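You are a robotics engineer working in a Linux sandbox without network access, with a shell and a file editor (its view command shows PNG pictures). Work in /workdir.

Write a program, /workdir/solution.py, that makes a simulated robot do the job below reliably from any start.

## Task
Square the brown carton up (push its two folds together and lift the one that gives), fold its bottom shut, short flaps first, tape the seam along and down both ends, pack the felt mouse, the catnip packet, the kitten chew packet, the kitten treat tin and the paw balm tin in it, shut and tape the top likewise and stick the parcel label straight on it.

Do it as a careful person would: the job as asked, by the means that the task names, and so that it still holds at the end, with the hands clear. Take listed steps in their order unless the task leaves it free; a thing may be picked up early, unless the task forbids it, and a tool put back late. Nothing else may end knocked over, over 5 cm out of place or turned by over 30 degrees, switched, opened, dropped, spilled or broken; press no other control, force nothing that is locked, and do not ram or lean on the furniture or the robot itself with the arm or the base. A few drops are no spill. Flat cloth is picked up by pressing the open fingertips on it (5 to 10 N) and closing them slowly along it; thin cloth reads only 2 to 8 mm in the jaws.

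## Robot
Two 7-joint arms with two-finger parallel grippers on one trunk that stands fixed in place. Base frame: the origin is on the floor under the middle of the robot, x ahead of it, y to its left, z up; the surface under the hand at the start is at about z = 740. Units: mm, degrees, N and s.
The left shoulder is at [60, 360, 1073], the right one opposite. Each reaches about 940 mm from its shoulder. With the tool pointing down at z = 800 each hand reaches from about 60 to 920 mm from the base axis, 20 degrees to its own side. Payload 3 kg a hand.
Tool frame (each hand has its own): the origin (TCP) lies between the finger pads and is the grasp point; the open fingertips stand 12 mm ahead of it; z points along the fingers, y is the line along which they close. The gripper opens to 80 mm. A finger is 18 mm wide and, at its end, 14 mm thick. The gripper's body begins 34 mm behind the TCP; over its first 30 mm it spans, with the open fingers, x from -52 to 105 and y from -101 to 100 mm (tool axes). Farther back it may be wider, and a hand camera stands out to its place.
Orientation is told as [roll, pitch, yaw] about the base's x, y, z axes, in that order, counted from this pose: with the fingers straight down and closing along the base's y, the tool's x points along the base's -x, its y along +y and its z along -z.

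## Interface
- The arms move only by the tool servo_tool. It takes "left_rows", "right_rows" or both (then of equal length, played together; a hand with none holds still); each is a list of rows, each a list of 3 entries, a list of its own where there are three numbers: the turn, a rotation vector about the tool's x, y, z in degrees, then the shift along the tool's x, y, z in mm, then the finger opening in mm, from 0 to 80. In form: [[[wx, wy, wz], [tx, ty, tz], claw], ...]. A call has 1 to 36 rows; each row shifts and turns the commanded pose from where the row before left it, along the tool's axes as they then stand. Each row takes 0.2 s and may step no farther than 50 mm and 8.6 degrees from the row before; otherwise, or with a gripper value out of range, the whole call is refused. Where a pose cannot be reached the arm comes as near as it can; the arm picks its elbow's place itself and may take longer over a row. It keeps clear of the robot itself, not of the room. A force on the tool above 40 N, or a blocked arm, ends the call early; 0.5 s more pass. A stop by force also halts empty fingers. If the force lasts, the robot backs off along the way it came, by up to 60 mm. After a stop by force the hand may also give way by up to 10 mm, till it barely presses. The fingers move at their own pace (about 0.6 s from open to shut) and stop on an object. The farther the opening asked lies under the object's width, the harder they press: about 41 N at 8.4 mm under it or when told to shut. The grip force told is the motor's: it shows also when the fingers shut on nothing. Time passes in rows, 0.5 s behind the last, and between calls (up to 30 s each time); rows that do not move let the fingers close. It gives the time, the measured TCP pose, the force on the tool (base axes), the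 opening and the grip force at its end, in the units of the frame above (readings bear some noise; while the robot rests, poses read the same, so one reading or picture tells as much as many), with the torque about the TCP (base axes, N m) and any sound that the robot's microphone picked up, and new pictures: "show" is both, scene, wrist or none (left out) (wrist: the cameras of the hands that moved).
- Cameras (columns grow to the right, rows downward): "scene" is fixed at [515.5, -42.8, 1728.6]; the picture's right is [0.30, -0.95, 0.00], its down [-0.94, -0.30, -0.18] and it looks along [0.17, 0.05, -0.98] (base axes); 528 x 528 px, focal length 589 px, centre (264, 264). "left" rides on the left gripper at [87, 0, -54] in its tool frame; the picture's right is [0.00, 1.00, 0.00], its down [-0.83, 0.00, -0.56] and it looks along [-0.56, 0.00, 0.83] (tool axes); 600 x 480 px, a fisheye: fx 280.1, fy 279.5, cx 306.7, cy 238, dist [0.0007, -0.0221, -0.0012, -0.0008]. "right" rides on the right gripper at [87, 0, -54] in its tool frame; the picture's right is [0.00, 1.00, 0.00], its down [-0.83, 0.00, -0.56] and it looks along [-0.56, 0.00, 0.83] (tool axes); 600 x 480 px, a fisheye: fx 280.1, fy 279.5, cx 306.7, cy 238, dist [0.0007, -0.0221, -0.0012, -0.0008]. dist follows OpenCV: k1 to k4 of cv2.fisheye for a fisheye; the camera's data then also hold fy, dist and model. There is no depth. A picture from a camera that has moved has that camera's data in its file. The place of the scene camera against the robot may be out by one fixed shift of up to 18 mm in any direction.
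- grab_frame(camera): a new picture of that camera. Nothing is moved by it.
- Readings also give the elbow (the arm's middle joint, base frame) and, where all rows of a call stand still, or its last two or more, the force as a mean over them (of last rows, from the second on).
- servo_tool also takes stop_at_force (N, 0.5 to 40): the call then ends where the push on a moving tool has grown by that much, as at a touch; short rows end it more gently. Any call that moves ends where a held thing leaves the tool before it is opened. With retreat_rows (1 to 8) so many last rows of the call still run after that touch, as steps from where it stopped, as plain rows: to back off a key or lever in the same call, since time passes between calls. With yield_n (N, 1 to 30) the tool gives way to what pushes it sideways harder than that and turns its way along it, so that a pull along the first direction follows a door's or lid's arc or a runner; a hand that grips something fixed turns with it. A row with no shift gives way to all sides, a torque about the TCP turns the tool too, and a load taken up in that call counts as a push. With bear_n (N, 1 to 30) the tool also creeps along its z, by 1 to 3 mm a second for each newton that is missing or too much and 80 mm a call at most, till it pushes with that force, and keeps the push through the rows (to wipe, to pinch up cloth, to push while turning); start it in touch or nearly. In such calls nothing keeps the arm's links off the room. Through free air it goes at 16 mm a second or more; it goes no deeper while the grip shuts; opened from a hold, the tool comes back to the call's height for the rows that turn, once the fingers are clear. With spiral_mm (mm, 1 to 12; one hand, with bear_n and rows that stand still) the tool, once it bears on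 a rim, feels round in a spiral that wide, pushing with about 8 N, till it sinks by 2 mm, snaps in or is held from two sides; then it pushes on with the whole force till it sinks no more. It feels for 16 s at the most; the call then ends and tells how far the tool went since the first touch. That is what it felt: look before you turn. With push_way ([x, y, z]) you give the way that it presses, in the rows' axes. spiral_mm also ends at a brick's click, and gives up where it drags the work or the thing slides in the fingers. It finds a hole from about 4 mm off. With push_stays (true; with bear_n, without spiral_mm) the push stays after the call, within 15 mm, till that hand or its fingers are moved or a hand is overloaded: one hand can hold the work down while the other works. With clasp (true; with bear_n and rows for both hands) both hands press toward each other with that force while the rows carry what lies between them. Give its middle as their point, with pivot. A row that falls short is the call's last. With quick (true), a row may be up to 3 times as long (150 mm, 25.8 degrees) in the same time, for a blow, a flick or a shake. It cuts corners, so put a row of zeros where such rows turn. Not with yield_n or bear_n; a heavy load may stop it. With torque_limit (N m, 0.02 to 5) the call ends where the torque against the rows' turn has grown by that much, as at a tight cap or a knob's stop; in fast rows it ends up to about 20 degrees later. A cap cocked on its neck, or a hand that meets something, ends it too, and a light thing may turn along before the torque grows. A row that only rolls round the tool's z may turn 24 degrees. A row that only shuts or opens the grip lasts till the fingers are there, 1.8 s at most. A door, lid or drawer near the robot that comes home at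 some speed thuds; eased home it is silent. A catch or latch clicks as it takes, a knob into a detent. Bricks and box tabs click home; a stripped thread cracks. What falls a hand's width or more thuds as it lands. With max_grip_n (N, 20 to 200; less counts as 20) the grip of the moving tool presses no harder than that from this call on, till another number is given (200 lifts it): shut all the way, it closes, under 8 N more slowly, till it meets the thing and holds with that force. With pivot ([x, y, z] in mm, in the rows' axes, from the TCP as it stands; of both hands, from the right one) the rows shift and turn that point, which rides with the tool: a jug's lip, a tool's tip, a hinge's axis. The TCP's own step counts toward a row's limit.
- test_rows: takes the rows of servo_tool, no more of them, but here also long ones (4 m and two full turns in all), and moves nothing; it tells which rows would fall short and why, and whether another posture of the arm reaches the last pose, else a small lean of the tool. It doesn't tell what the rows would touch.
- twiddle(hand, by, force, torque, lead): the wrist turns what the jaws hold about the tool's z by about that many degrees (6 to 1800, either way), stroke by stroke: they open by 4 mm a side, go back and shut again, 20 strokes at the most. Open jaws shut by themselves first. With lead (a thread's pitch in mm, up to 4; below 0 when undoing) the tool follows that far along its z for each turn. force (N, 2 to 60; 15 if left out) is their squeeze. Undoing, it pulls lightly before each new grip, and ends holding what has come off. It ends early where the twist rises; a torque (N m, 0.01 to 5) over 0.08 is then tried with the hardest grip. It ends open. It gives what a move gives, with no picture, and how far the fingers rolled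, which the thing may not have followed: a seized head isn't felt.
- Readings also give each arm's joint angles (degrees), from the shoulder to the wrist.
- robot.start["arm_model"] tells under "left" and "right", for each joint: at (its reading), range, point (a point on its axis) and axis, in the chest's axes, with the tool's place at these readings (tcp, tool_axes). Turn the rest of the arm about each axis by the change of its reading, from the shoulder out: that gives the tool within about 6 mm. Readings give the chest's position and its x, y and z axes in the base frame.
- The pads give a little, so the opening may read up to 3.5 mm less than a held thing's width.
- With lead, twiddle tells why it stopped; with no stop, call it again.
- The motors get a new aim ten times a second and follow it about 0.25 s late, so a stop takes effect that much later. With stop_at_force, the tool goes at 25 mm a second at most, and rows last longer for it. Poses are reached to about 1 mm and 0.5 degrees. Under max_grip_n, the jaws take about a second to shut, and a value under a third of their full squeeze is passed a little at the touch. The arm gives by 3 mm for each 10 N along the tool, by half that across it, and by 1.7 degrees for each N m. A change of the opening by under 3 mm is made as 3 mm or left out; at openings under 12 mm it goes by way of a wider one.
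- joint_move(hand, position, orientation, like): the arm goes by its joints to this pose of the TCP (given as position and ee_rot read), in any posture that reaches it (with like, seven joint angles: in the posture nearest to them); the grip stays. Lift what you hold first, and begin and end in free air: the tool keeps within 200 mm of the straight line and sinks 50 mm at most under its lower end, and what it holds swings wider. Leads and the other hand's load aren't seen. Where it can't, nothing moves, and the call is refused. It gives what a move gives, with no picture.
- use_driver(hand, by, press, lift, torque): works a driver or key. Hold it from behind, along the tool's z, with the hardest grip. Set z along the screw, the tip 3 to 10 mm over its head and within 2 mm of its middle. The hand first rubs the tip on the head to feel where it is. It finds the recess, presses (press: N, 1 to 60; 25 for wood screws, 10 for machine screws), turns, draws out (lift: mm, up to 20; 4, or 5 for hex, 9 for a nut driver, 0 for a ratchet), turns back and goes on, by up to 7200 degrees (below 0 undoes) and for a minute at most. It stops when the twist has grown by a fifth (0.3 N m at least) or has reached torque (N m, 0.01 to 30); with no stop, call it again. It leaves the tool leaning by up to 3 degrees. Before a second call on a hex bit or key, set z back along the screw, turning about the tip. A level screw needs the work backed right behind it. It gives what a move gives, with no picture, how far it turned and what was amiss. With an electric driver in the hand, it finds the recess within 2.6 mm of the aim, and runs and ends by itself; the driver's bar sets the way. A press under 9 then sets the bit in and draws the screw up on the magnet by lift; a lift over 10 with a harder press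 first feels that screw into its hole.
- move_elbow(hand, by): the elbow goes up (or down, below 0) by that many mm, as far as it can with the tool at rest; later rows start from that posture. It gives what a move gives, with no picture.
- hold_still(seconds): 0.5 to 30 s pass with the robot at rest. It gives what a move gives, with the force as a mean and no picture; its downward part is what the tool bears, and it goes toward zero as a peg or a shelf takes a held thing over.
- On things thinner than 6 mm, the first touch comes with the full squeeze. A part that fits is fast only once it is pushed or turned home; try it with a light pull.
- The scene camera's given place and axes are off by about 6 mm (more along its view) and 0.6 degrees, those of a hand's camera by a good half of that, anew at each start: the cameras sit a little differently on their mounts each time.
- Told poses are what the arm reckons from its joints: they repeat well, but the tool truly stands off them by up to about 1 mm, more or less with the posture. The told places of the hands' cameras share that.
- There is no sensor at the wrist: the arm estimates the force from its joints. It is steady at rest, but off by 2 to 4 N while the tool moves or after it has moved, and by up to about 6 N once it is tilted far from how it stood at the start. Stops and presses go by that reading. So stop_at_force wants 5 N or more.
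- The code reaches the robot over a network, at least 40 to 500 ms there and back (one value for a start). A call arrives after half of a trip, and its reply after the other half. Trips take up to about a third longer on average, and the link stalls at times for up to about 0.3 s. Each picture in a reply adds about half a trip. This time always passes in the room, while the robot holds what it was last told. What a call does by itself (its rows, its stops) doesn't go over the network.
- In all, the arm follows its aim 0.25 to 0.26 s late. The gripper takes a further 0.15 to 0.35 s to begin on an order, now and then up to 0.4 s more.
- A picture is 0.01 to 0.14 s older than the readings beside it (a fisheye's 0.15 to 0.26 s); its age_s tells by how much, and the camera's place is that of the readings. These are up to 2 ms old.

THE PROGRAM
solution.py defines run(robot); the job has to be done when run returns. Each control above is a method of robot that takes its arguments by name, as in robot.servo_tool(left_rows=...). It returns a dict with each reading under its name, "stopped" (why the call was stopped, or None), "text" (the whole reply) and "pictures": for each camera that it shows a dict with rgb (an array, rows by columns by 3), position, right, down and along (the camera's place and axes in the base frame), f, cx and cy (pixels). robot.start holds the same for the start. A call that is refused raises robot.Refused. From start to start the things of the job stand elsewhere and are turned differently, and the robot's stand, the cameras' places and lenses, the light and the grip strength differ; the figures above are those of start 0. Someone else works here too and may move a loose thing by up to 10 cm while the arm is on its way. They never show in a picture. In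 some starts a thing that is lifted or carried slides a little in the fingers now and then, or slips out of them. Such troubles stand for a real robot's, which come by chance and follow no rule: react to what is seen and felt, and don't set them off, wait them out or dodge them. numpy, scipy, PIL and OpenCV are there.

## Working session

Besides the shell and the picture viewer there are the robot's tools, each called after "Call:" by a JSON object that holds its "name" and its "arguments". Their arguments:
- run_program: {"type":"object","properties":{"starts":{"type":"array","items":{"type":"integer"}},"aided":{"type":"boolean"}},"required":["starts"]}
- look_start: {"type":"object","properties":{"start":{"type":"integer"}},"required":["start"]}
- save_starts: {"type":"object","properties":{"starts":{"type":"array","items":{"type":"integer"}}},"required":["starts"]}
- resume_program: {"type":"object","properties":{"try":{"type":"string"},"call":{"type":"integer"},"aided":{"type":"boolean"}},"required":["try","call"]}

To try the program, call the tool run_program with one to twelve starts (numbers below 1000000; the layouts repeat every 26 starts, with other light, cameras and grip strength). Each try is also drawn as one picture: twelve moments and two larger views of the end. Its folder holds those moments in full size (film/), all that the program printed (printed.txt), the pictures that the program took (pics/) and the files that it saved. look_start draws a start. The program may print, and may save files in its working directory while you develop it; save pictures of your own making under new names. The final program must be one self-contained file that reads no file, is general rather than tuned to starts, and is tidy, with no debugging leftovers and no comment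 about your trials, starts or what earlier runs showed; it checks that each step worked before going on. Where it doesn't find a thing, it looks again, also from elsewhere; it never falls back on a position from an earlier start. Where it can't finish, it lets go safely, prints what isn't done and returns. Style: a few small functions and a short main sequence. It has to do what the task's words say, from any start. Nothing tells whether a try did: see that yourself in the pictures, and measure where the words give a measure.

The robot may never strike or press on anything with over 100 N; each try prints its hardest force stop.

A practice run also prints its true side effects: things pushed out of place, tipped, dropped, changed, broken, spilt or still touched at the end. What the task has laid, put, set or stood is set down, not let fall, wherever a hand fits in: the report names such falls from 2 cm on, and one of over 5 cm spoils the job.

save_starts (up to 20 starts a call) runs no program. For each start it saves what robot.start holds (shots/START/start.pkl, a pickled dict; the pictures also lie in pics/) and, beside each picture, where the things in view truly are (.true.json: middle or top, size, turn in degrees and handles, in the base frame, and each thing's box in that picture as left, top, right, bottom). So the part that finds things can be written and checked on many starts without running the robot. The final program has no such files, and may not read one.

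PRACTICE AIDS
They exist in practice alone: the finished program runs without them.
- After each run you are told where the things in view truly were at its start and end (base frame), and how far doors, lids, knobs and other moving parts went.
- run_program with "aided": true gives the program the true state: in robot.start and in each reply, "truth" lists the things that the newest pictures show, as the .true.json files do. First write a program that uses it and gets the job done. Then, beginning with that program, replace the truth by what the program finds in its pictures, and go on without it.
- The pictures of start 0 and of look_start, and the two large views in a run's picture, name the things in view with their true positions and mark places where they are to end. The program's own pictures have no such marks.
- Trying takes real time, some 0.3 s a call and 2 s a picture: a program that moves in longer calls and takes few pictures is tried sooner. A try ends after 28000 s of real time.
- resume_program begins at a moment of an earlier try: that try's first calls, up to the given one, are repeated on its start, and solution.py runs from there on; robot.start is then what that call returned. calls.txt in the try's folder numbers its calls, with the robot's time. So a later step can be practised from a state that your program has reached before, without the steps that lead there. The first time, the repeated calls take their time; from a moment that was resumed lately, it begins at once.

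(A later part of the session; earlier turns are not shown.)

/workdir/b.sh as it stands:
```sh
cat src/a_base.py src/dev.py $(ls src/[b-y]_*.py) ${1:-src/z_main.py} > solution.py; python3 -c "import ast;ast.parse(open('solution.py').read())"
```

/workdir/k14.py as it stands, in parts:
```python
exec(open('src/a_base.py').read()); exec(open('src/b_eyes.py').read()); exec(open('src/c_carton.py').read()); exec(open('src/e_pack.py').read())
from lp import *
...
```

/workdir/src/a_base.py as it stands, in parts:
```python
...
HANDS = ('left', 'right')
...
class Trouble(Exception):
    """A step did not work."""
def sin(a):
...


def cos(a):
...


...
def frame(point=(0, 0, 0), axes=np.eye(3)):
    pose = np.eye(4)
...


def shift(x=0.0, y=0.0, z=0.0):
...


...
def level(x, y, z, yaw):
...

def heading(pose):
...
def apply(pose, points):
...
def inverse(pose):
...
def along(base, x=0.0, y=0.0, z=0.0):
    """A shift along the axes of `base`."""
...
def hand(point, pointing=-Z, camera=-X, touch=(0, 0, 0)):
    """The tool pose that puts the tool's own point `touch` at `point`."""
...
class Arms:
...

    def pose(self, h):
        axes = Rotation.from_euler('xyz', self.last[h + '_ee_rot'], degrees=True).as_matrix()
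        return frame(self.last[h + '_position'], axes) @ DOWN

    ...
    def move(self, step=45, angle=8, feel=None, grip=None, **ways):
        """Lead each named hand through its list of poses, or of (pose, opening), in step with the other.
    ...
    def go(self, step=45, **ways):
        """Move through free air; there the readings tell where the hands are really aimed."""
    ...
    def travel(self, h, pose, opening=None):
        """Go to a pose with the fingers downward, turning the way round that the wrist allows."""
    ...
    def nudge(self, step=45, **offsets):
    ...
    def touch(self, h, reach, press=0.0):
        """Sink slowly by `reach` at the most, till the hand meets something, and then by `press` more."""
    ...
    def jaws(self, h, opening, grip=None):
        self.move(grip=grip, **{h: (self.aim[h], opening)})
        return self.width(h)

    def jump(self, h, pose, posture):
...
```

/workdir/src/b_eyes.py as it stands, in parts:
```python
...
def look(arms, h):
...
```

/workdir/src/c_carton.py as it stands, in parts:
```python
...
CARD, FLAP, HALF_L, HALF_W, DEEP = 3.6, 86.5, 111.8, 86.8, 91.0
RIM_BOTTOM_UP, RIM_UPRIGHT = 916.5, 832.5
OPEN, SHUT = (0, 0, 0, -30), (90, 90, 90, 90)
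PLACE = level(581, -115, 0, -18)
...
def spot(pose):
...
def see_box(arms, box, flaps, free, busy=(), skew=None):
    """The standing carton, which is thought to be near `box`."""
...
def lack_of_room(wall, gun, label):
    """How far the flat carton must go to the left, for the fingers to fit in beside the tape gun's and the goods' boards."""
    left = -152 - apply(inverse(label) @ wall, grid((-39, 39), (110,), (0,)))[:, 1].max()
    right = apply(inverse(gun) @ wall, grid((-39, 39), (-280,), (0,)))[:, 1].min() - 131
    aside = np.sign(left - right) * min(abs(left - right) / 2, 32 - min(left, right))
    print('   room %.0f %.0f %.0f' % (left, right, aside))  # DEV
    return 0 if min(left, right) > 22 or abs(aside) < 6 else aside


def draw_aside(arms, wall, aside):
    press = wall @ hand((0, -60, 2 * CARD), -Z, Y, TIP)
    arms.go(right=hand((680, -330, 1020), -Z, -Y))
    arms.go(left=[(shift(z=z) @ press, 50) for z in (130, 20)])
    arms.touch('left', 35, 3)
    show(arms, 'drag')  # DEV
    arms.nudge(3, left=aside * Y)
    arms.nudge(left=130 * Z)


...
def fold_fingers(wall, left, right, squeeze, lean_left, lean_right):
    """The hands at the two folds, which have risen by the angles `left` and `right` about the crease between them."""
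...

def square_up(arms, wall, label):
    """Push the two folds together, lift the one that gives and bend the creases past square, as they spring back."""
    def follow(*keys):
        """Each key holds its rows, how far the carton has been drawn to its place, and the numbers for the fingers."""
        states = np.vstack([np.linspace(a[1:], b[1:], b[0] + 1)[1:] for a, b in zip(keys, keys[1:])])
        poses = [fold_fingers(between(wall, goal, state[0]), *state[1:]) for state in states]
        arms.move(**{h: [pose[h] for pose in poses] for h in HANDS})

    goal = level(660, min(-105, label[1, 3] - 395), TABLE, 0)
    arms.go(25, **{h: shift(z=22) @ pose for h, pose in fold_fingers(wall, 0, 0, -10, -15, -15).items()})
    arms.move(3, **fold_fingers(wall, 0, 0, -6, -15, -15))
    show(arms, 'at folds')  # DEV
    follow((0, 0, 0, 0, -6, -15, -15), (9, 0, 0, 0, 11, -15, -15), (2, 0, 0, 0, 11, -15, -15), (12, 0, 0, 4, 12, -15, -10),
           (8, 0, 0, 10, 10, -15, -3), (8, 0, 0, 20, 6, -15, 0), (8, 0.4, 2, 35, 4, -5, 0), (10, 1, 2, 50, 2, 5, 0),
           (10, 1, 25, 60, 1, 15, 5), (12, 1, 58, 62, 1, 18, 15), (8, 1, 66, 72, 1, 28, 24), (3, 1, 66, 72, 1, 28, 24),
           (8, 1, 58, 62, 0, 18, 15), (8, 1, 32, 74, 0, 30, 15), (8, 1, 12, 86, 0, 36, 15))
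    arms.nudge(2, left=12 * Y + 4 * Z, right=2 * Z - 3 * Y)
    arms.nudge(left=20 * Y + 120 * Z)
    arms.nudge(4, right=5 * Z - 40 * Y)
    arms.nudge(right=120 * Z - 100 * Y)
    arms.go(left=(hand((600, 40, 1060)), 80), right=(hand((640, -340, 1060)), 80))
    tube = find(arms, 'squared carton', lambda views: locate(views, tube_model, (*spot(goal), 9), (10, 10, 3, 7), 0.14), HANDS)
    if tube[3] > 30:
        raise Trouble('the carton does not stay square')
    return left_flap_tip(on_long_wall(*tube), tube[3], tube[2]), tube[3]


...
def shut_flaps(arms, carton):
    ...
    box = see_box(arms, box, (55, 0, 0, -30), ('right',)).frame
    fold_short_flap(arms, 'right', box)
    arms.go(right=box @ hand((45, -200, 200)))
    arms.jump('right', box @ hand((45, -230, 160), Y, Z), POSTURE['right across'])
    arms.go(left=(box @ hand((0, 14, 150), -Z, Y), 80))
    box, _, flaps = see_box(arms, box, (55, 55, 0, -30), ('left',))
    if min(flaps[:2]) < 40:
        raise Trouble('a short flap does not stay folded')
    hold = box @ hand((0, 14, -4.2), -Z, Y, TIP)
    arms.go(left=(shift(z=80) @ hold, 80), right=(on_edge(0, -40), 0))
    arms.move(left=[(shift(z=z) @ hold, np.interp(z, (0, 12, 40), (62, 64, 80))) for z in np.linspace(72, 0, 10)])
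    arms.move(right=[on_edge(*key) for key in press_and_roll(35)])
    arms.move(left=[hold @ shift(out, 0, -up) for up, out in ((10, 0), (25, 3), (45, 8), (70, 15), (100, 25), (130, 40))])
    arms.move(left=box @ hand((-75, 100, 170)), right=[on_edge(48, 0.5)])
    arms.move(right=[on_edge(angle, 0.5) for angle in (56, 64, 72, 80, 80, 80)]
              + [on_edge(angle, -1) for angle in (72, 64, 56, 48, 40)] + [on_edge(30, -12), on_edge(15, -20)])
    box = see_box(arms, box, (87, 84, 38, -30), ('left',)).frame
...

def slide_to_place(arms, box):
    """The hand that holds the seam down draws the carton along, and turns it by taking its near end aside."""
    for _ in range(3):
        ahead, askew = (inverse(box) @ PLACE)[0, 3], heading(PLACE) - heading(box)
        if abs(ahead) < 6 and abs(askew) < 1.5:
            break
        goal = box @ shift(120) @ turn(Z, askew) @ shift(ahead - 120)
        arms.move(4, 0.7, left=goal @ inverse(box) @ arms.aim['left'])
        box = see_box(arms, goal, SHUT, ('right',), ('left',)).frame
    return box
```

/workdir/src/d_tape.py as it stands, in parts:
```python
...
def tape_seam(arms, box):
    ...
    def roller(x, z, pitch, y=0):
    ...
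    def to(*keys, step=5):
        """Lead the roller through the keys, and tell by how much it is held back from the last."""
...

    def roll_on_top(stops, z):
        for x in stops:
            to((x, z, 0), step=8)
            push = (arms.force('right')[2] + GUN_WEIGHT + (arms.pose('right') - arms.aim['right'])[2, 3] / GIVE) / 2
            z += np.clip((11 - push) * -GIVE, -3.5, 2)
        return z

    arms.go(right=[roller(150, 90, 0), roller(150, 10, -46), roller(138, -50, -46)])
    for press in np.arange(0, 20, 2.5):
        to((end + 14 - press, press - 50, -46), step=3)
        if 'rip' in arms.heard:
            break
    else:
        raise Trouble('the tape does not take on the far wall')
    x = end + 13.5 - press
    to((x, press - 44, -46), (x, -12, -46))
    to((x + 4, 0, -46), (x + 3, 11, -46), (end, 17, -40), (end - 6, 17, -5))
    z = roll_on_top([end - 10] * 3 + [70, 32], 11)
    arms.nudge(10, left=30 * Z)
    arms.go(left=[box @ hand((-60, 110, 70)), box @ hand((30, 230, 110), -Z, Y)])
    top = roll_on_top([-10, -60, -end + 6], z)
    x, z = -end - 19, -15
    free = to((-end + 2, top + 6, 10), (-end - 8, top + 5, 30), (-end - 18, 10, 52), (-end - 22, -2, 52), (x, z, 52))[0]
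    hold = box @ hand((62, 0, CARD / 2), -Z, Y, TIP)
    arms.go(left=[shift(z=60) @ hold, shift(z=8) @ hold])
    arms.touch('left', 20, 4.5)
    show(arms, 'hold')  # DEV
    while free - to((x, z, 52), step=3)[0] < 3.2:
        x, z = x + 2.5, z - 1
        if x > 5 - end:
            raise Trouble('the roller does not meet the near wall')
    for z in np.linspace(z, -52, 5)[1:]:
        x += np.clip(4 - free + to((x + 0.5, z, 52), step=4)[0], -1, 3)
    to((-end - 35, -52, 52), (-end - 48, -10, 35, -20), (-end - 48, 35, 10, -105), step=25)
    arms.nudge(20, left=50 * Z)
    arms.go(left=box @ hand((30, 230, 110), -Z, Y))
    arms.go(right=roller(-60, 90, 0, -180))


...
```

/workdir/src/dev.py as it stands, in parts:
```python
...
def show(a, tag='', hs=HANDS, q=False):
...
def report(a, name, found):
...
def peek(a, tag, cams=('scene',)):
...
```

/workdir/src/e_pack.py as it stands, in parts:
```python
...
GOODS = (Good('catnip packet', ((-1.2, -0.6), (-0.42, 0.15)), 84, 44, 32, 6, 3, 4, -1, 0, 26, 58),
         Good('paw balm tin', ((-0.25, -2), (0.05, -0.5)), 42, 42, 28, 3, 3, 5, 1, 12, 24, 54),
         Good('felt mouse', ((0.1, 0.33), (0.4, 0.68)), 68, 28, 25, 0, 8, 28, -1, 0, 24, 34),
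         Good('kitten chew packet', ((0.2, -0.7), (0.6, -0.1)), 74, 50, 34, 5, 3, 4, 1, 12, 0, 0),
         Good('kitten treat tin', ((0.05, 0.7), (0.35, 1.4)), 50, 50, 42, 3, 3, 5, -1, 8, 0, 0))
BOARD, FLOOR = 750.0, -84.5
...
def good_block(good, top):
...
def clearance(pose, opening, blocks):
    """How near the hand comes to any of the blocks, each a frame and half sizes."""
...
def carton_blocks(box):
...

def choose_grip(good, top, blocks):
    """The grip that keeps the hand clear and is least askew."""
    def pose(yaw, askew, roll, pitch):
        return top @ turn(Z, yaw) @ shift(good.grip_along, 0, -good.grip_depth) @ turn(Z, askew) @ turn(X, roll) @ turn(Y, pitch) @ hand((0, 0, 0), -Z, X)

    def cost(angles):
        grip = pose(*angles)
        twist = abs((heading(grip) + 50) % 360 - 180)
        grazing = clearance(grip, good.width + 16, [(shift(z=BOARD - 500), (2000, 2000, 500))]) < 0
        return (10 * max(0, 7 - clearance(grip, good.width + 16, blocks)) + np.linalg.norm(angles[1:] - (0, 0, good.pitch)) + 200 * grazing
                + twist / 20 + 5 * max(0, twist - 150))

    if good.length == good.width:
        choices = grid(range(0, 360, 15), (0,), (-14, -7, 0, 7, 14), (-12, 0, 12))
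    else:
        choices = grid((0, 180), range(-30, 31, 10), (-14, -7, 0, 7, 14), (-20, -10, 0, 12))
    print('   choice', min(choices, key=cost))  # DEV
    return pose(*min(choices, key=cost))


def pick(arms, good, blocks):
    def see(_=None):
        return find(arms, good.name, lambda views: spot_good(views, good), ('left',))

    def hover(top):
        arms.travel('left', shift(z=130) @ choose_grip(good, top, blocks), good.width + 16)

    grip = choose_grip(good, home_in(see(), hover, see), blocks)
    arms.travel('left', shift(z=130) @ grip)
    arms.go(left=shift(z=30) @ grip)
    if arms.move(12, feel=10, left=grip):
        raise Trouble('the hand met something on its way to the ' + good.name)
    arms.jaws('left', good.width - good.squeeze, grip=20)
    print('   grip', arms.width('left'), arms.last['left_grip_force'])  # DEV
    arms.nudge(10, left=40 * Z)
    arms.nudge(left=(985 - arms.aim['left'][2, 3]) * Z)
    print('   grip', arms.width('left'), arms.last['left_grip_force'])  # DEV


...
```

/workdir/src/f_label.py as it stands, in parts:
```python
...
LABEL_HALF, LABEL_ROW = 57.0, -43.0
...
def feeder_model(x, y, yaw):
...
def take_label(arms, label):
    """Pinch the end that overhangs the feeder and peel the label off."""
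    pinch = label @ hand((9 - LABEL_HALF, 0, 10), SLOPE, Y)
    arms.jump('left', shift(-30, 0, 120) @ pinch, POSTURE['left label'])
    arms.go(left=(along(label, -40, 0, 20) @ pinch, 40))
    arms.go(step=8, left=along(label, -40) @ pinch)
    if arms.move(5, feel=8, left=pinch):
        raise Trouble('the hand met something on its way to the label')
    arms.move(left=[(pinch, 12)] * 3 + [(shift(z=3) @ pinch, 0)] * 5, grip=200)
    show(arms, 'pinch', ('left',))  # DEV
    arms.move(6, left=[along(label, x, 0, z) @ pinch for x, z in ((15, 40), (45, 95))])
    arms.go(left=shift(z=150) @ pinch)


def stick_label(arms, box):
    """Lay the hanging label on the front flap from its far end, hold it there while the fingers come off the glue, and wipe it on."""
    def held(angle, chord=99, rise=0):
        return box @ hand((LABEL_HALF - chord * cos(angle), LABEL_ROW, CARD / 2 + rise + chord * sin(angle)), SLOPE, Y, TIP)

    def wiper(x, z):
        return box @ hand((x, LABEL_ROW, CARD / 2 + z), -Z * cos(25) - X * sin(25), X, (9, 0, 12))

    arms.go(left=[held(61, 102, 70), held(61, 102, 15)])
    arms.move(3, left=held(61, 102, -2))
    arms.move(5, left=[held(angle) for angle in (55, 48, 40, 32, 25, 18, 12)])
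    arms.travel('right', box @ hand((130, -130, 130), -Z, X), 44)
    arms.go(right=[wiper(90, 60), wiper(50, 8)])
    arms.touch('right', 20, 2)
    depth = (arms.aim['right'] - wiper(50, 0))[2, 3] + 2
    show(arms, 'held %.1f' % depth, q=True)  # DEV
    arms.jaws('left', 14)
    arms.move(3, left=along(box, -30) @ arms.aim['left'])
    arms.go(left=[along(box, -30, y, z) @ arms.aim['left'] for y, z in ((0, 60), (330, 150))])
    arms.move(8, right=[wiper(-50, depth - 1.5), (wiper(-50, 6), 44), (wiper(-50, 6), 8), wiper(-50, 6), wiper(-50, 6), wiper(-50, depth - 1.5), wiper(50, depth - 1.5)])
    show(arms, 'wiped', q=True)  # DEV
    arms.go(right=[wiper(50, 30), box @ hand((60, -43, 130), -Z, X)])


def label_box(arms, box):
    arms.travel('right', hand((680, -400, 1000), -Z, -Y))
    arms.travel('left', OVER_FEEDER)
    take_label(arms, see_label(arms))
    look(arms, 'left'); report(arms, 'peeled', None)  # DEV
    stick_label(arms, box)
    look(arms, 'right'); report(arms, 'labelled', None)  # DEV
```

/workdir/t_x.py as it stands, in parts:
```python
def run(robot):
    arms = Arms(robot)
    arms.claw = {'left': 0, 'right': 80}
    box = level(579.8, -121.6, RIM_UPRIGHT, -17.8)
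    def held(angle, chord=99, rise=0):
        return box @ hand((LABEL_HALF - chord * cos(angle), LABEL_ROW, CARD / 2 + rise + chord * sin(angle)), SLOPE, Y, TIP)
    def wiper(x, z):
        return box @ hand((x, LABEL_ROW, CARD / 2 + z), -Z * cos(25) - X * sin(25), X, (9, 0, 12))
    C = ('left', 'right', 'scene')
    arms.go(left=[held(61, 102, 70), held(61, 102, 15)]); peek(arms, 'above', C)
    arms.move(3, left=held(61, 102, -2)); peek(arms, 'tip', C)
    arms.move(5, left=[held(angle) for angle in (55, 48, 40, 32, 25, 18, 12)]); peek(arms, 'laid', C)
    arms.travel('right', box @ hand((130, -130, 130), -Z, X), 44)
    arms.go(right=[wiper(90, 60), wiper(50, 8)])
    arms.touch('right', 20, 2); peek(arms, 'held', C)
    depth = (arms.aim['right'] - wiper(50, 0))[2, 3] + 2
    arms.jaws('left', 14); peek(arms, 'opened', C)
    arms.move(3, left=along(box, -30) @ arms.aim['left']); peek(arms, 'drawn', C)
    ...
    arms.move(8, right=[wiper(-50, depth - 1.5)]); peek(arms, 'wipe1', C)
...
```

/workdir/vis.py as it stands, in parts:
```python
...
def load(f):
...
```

```bash
cd /workdir && cat > ed.py <<'E'
def sub(f,a,b):
    f='src/'+f+'.py'; s=open(f).read(); assert s.count(a)==1,(f,a,s.count(a)); open(f,'w').write(s.replace(a,b))
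def cut(f,a,b,new):
    f='src/'+f+'.py'; s=open(f).read(); i=s.index(a); j=s.index(b,i+1) if b else len(s); open(f,'w').write(s[:i]+new+s[j:])
E
python3 - <<'E'
from ed import *
sub('a_base','''        self.move(grip=grip, **{h: (self.aim[h], opening)})
        return self.width(h)
''','''        """Open or shut a hand, wait for the fingers to come to rest and tell how far apart they are."""
        for _ in range(5):
            before = self.width(h)
            self.move(grip=grip, **{h: (self.aim[h], opening)})
            if abs(self.width(h) - before) < 0.5 or abs(self.width(h) - opening) < 0.7:
                break
        return self.width(h)
''')
sub('c_carton',"return 0 if min(left, right) > 22 or abs(aside) < 6 else aside","return 0 if min(left, right) > 25 or abs(aside) < 4 else aside")
sub('c_carton',"arms.nudge(3, left=aside * Y)","arms.nudge(3, left=(aside + 4 * np.sign(aside)) * Y)")
sub('c_carton','''def square_up(''','''def seat_fingers(arms, h, wall):
    """Feel a hand down into the gap beside its fold."""
    for gap in (4, 1.5, 7, -1):
        pose = fold_fingers(wall, 0, 0, -gap, -15, -15)[h]
        arms.go(15, **{h: shift(z=15) @ pose})
        arms.move(1.5, feel=6, **{h: pose})
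        show(arms, 'seat %.1f' % gap, (h,))  # DEV
        if (arms.pose(h) - pose)[2, 3] < 2:
            return
    raise Trouble("the fingers do not get down beside the carton's fold")


def square_up(''')
cut('c_carton',"    arms.go(25, **{h: shift(z=22)","           (8, 0, 0, 10, 10","""    arms.go(25, **{h: shift(z=50) @ pose for h, pose in fold_fingers(wall, 0, 0, -4, -15, -15).items()})
    for h in HANDS:
        seat_fingers(arms, h, wall)
    follow((0, 0, 0, 0, -2, -15, -15), (7, 0, 0, 0, 11, -15, -15), (2, 0, 0, 0, 11, -15, -15))
    show(arms, 'squeezed')  # DEV
    follow((0, 0, 0, 0, 11, -15, -15), (12, 0, 0, 4, 12, -15, -10),
""")
sub('c_carton',"(8, 0, 0, 20, 6, -15, 0), (8, 0.4","(8, 0, 0, 20, 6, -15, 0))\n    show(arms, 'at 20')  # DEV\n    follow((0, 0, 0, 20, 6, -15, 0), (8, 0.4")
cut('c_carton','def slide_to_place',None,'''def slide_to_place(arms, box):
    """The hand that holds the seam down draws the carton to where the other can reach both its ends with the tape gun."""
    for _ in range(3):
        way = apply(PLACE, -250 * X) - apply(box, -250 * X)
        way = way * (1, 0.7, 0)
        if np.linalg.norm(way) < 7:
            break
        arms.nudge(4, left=way)
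        box = see_box(arms, frame(way) @ box, SHUT, ('right',), ('left',)).frame
    return box


''')
cut('d_tape',"    arms.go(right=[roller(150, 90, 0)","    to((x + 4, 0, -46)",'''    def roll_on_wall(side, pitch, z, last):
        """Press till the arm gives or the gun begins to prise the jaws open, and keep that up while rolling."""
        x, width = end + 18, arms.width('right')
        free = to((side * x, z, pitch))[0]
        while side * (last - z) > 0:
            back = side * (to((side * x, z, pitch), step=4)[0] - free)
            firm = back > 2.8 or arms.width('right') > width + 0.5
            x, z = x - np.clip(3.8 - back, 0, 1 if firm else 2.5), z + side * (7 if firm else 0.5)
            if x < end - 8:
                raise Trouble("the roller does not meet the carton's end")
        to((side * x, last, pitch), step=4)
        return x

    arms.go(right=[roller(150, 90, 0), roller(150, 10, -46), roller(138, -38, -46)])
    x = roll_on_wall(1, -46, -38, -9)
''')
cut('d_tape',"    x, z = -end - 19, -15","    hold = box","""    to((-end + 2, top + 6, 10), (-end - 8, top + 5, 30), (-end - 18, 10, 52), (-end - 22, -2, 52), (-end - 22, -14, 52))
""")
cut('d_tape',"    while free - to","    to((-end - 35","    roll_on_wall(-1, 52, -15, -42)\n")
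sub('d_tape',"to((-end - 35, -52, 52)","to((-end - 35, -42, 52)")
cut('e_pack',"def choose_grip","    def pose(",'''def overreach(pose):
    """By how much the left wrist would lie too far from its shoulder."""
    arm = apply(inverse(pose), (60, 360, 1073)) + 207 * Z
    return max(0, np.hypot(arm[2], np.hypot(*arm[:2]) - 88) - 710)


def choose_grip(good, top, blocks):
    """The grip that is in reach, keeps the hand clear and is least askew."""
''')
sub('e_pack',"+ twist / 20 + 5 * max(0, twist - 150))","+ twist / 20 + 5 * max(0, twist - 150) + 10 * overreach(grip))")
sub('e_pack',"(-14, -7, 0, 7, 14), (-12, 0, 12))","(-14, -7, 0, 7, 14), range(-36, 37, 6))")
sub('e_pack',"range(-30, 31, 10), (-14, -7, 0, 7, 14)","range(-30, 31, 10), range(-20, 21, 5)")
sub('e_pack',"arms.travel('left', shift(z=130) @ choose_grip(good, top, blocks), good.width + 16)","arms.travel('left', choose_grip(good, top, blocks) @ shift(z=-130), good.width + 16)")
sub('e_pack',"""    arms.travel('left', shift(z=130) @ grip)
    arms.go(left=shift(z=30) @ grip)""","""    arms.travel('left', grip @ shift(z=-130))
    arms.go(left=grip @ shift(z=-30))""")
sub('e_pack',"    arms.nudge(left=(985 - arms.aim['left'][2, 3]) * Z)","    arms.nudge(left=(985 - arms.aim['left'][2, 3]) * Z + min(0, 790 - arms.aim['left'][0, 3]) * X)")
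cut('f_label',"    arms.move(left=[(pinch, 12)]","    arms.move(6, left","""    arms.move(left=[(pinch, 12)] * 3 + [(shift(z=3) @ pinch, 0)] * 3, grip=200)
    arms.jaws('left', 0)
    show(arms, 'pinch', ('left',))  # DEV
""")
sub('f_label',"(LABEL_HALF - chord * cos(angle), LABEL_ROW,","(LABEL_HALF + 5 - chord * cos(angle), LABEL_ROW + 1,")
cut('f_label',"    def wiper(x, z):","    arms.go(left=[held(61, 102, 70)",'''    def presser(x, z, lean=0):
        return box @ hand((x, LABEL_ROW, CARD / 2 + z), -Z * cos(lean) - X * sin(lean), X, (9, 0, 12))

''')
cut('f_label',"    arms.go(right=[wiper(90, 60)","def label_box",'''    arms.go(right=[presser(90, 60, 25), presser(50, 8, 25)])
    arms.touch('right', 20, 2)
    depth = (arms.aim['right'] - presser(50, 0, 25))[2, 3]
    show(arms, 'held %.1f' % depth, q=True)  # DEV
    arms.jaws('left', 14)
    arms.move(3, left=along(box, -30) @ arms.aim['left'])
    arms.go(left=[along(box, -30, y, z) @ arms.aim['left'] for y, z in ((0, 60), (330, 150))])
    arms.nudge(right=15 * Z)
    arms.move(6, right=[presser(x, z) for x in np.linspace(58, -40, 7) for z in (8, 8, 3, depth, depth, depth, 8, 8)])
    show(arms, 'dabbed', q=True)  # DEV
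    arms.go(right=box @ hand((60, -43, 130), -Z, X))


''')
sub('f_label',"and wipe it on.","and press it on.")
sub('f_label',"    look(arms, 'right'); report(arms, 'labelled', None)  # DEV","    peek(arms, 'labelled', ('right',))  # DEV")
E
sh b.sh; cat > k15.py <<'E'
import builtins
for f in ('a_base','b_eyes','c_carton','d_tape','e_pack','f_label'): exec(open('src/%s.py'%f).read())
import pickle
L=pickle.load(open('layouts.pkl','rb'))
for s in (0,1,2,5,8,11):
    T=L[s]; label=level(*T['parcel label']['centre'],0)
    tops={g.name:level(*T[g.name]['centre'][:2],BOARD+g.height,T[g.name]['yaw'])@shift(19*('mouse' in g.name)) for g in GOODS}
    for i,g in enumerate(GOODS):
        blocks=[good_block(o,tops[o.name]) for o in GOODS[i+1:]]+list(feeder_model(*spot(label))[1])+carton_blocks(PLACE@shift(z=RIM_UPRIGHT))
        print=lambda *a: builtins.print(a[1],end=' ')
        p=choose_grip(g,tops[g.name],blocks); builtins.print('c%.0f r%.0f h%.0f|'%(clearance(p,g.width+16,blocks),overreach(p),heading(p)),end='')
    builtins.print()
E
python3 k15.py
```

```text
[180   0   0   0] c14 r0 h92|[210   0   0  12] c9 r0 h120|[180 -20   0 -10] c10 r0 h160|[180 -10  10  12] c9 r0 h79|[225   0   0   6] c78 r0 h135|
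[180   0   0   0] c14 r0 h92|[210   0   0  12] c9 r0 h120|[180 -20   0 -10] c10 r0 h160|[180 -10  10  12] c9 r0 h79|[225   0   0   6] c78 r0 h135|
[180   0   0   0] c14 r0 h91|[210   0   0  12] c9 r0 h119|[180 -20   0 -10] c11 r0 h159|[180 -10  10  12] c9 r0 h78|[225   0   0   6] c79 r0 h134|
[180  20 -10  12] c4 r0 h110|[210   0   0  12] c9 r0 h120|[180 -20   0 -10] c10 r0 h160|[180   0  10   0] c9 r0 h87|[240   0   0  24] c48 r0 h150|
[180  30  -5  12] c10 r0 h121|[210   0   0  12] c9 r0 h120|[180 -20   0 -10] c10 r0 h160|[180 -10  10  12] c9 r0 h79|[255   0   0  12] c57 r0 h165|
[180   0   0   0] c14 r0 h92|[210   0   0  12] c9 r0 h120|[180 -20   0 -10] c10 r0 h160|[180 -10  10  12] c9 r0 h79|[225   0   0   6] c78 r0 h135|
```

```bash
cd /workdir && sed -i 's/good.width + 16/good.width + 22/g' src/e_pack.py && sed -i 's/g.width+16/g.width+22/' k15.py && python3 k15.py | cut -c1-200 && sh b.sh
```

```text
[180   0   0   0] c11 r0 h92|[270   0   0  12] c7 r0 h180|[180 -20   0 -10] c10 r0 h160|[180 -10  10  12] c9 r0 h79|[225   0   0   6] c78 r0 h135|
[180   0   0   0] c11 r0 h92|[270   0   0  12] c7 r0 h180|[180 -20   0 -10] c10 r0 h160|[180 -10  10  12] c9 r0 h79|[225   0   0   6] c78 r0 h135|
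[180   0   0   0] c11 r0 h91|[270   0   0  12] c7 r0 h179|[180 -20   0 -10] c11 r0 h159|[180 -10  10  12] c9 r0 h78|[225   0   0   6] c79 r0 h134|
[180  30 -10  12] c4 r0 h120|[270   0   0  12] c8 r0 h180|[180 -20   0 -10] c10 r0 h160|[180   0  10   0] c9 r0 h87|[240   0   0  24] c48 r0 h150|
[180  30  -5  12] c8 r0 h121|[270   0   0  12] c7 r0 h180|[180 -20   0 -10] c10 r0 h160|[180 -10  10  12] c9 r0 h79|[255   0   0  12] c57 r0 h165|
[180   0   0   0] c11 r0 h92|[270   0   0  12] c7 r0 h180|[180 -20   0 -10] c10 r0 h160|[180 -10  10  12] c9 r0 h79|[225   0   0   6] c78 r0 h135|
```

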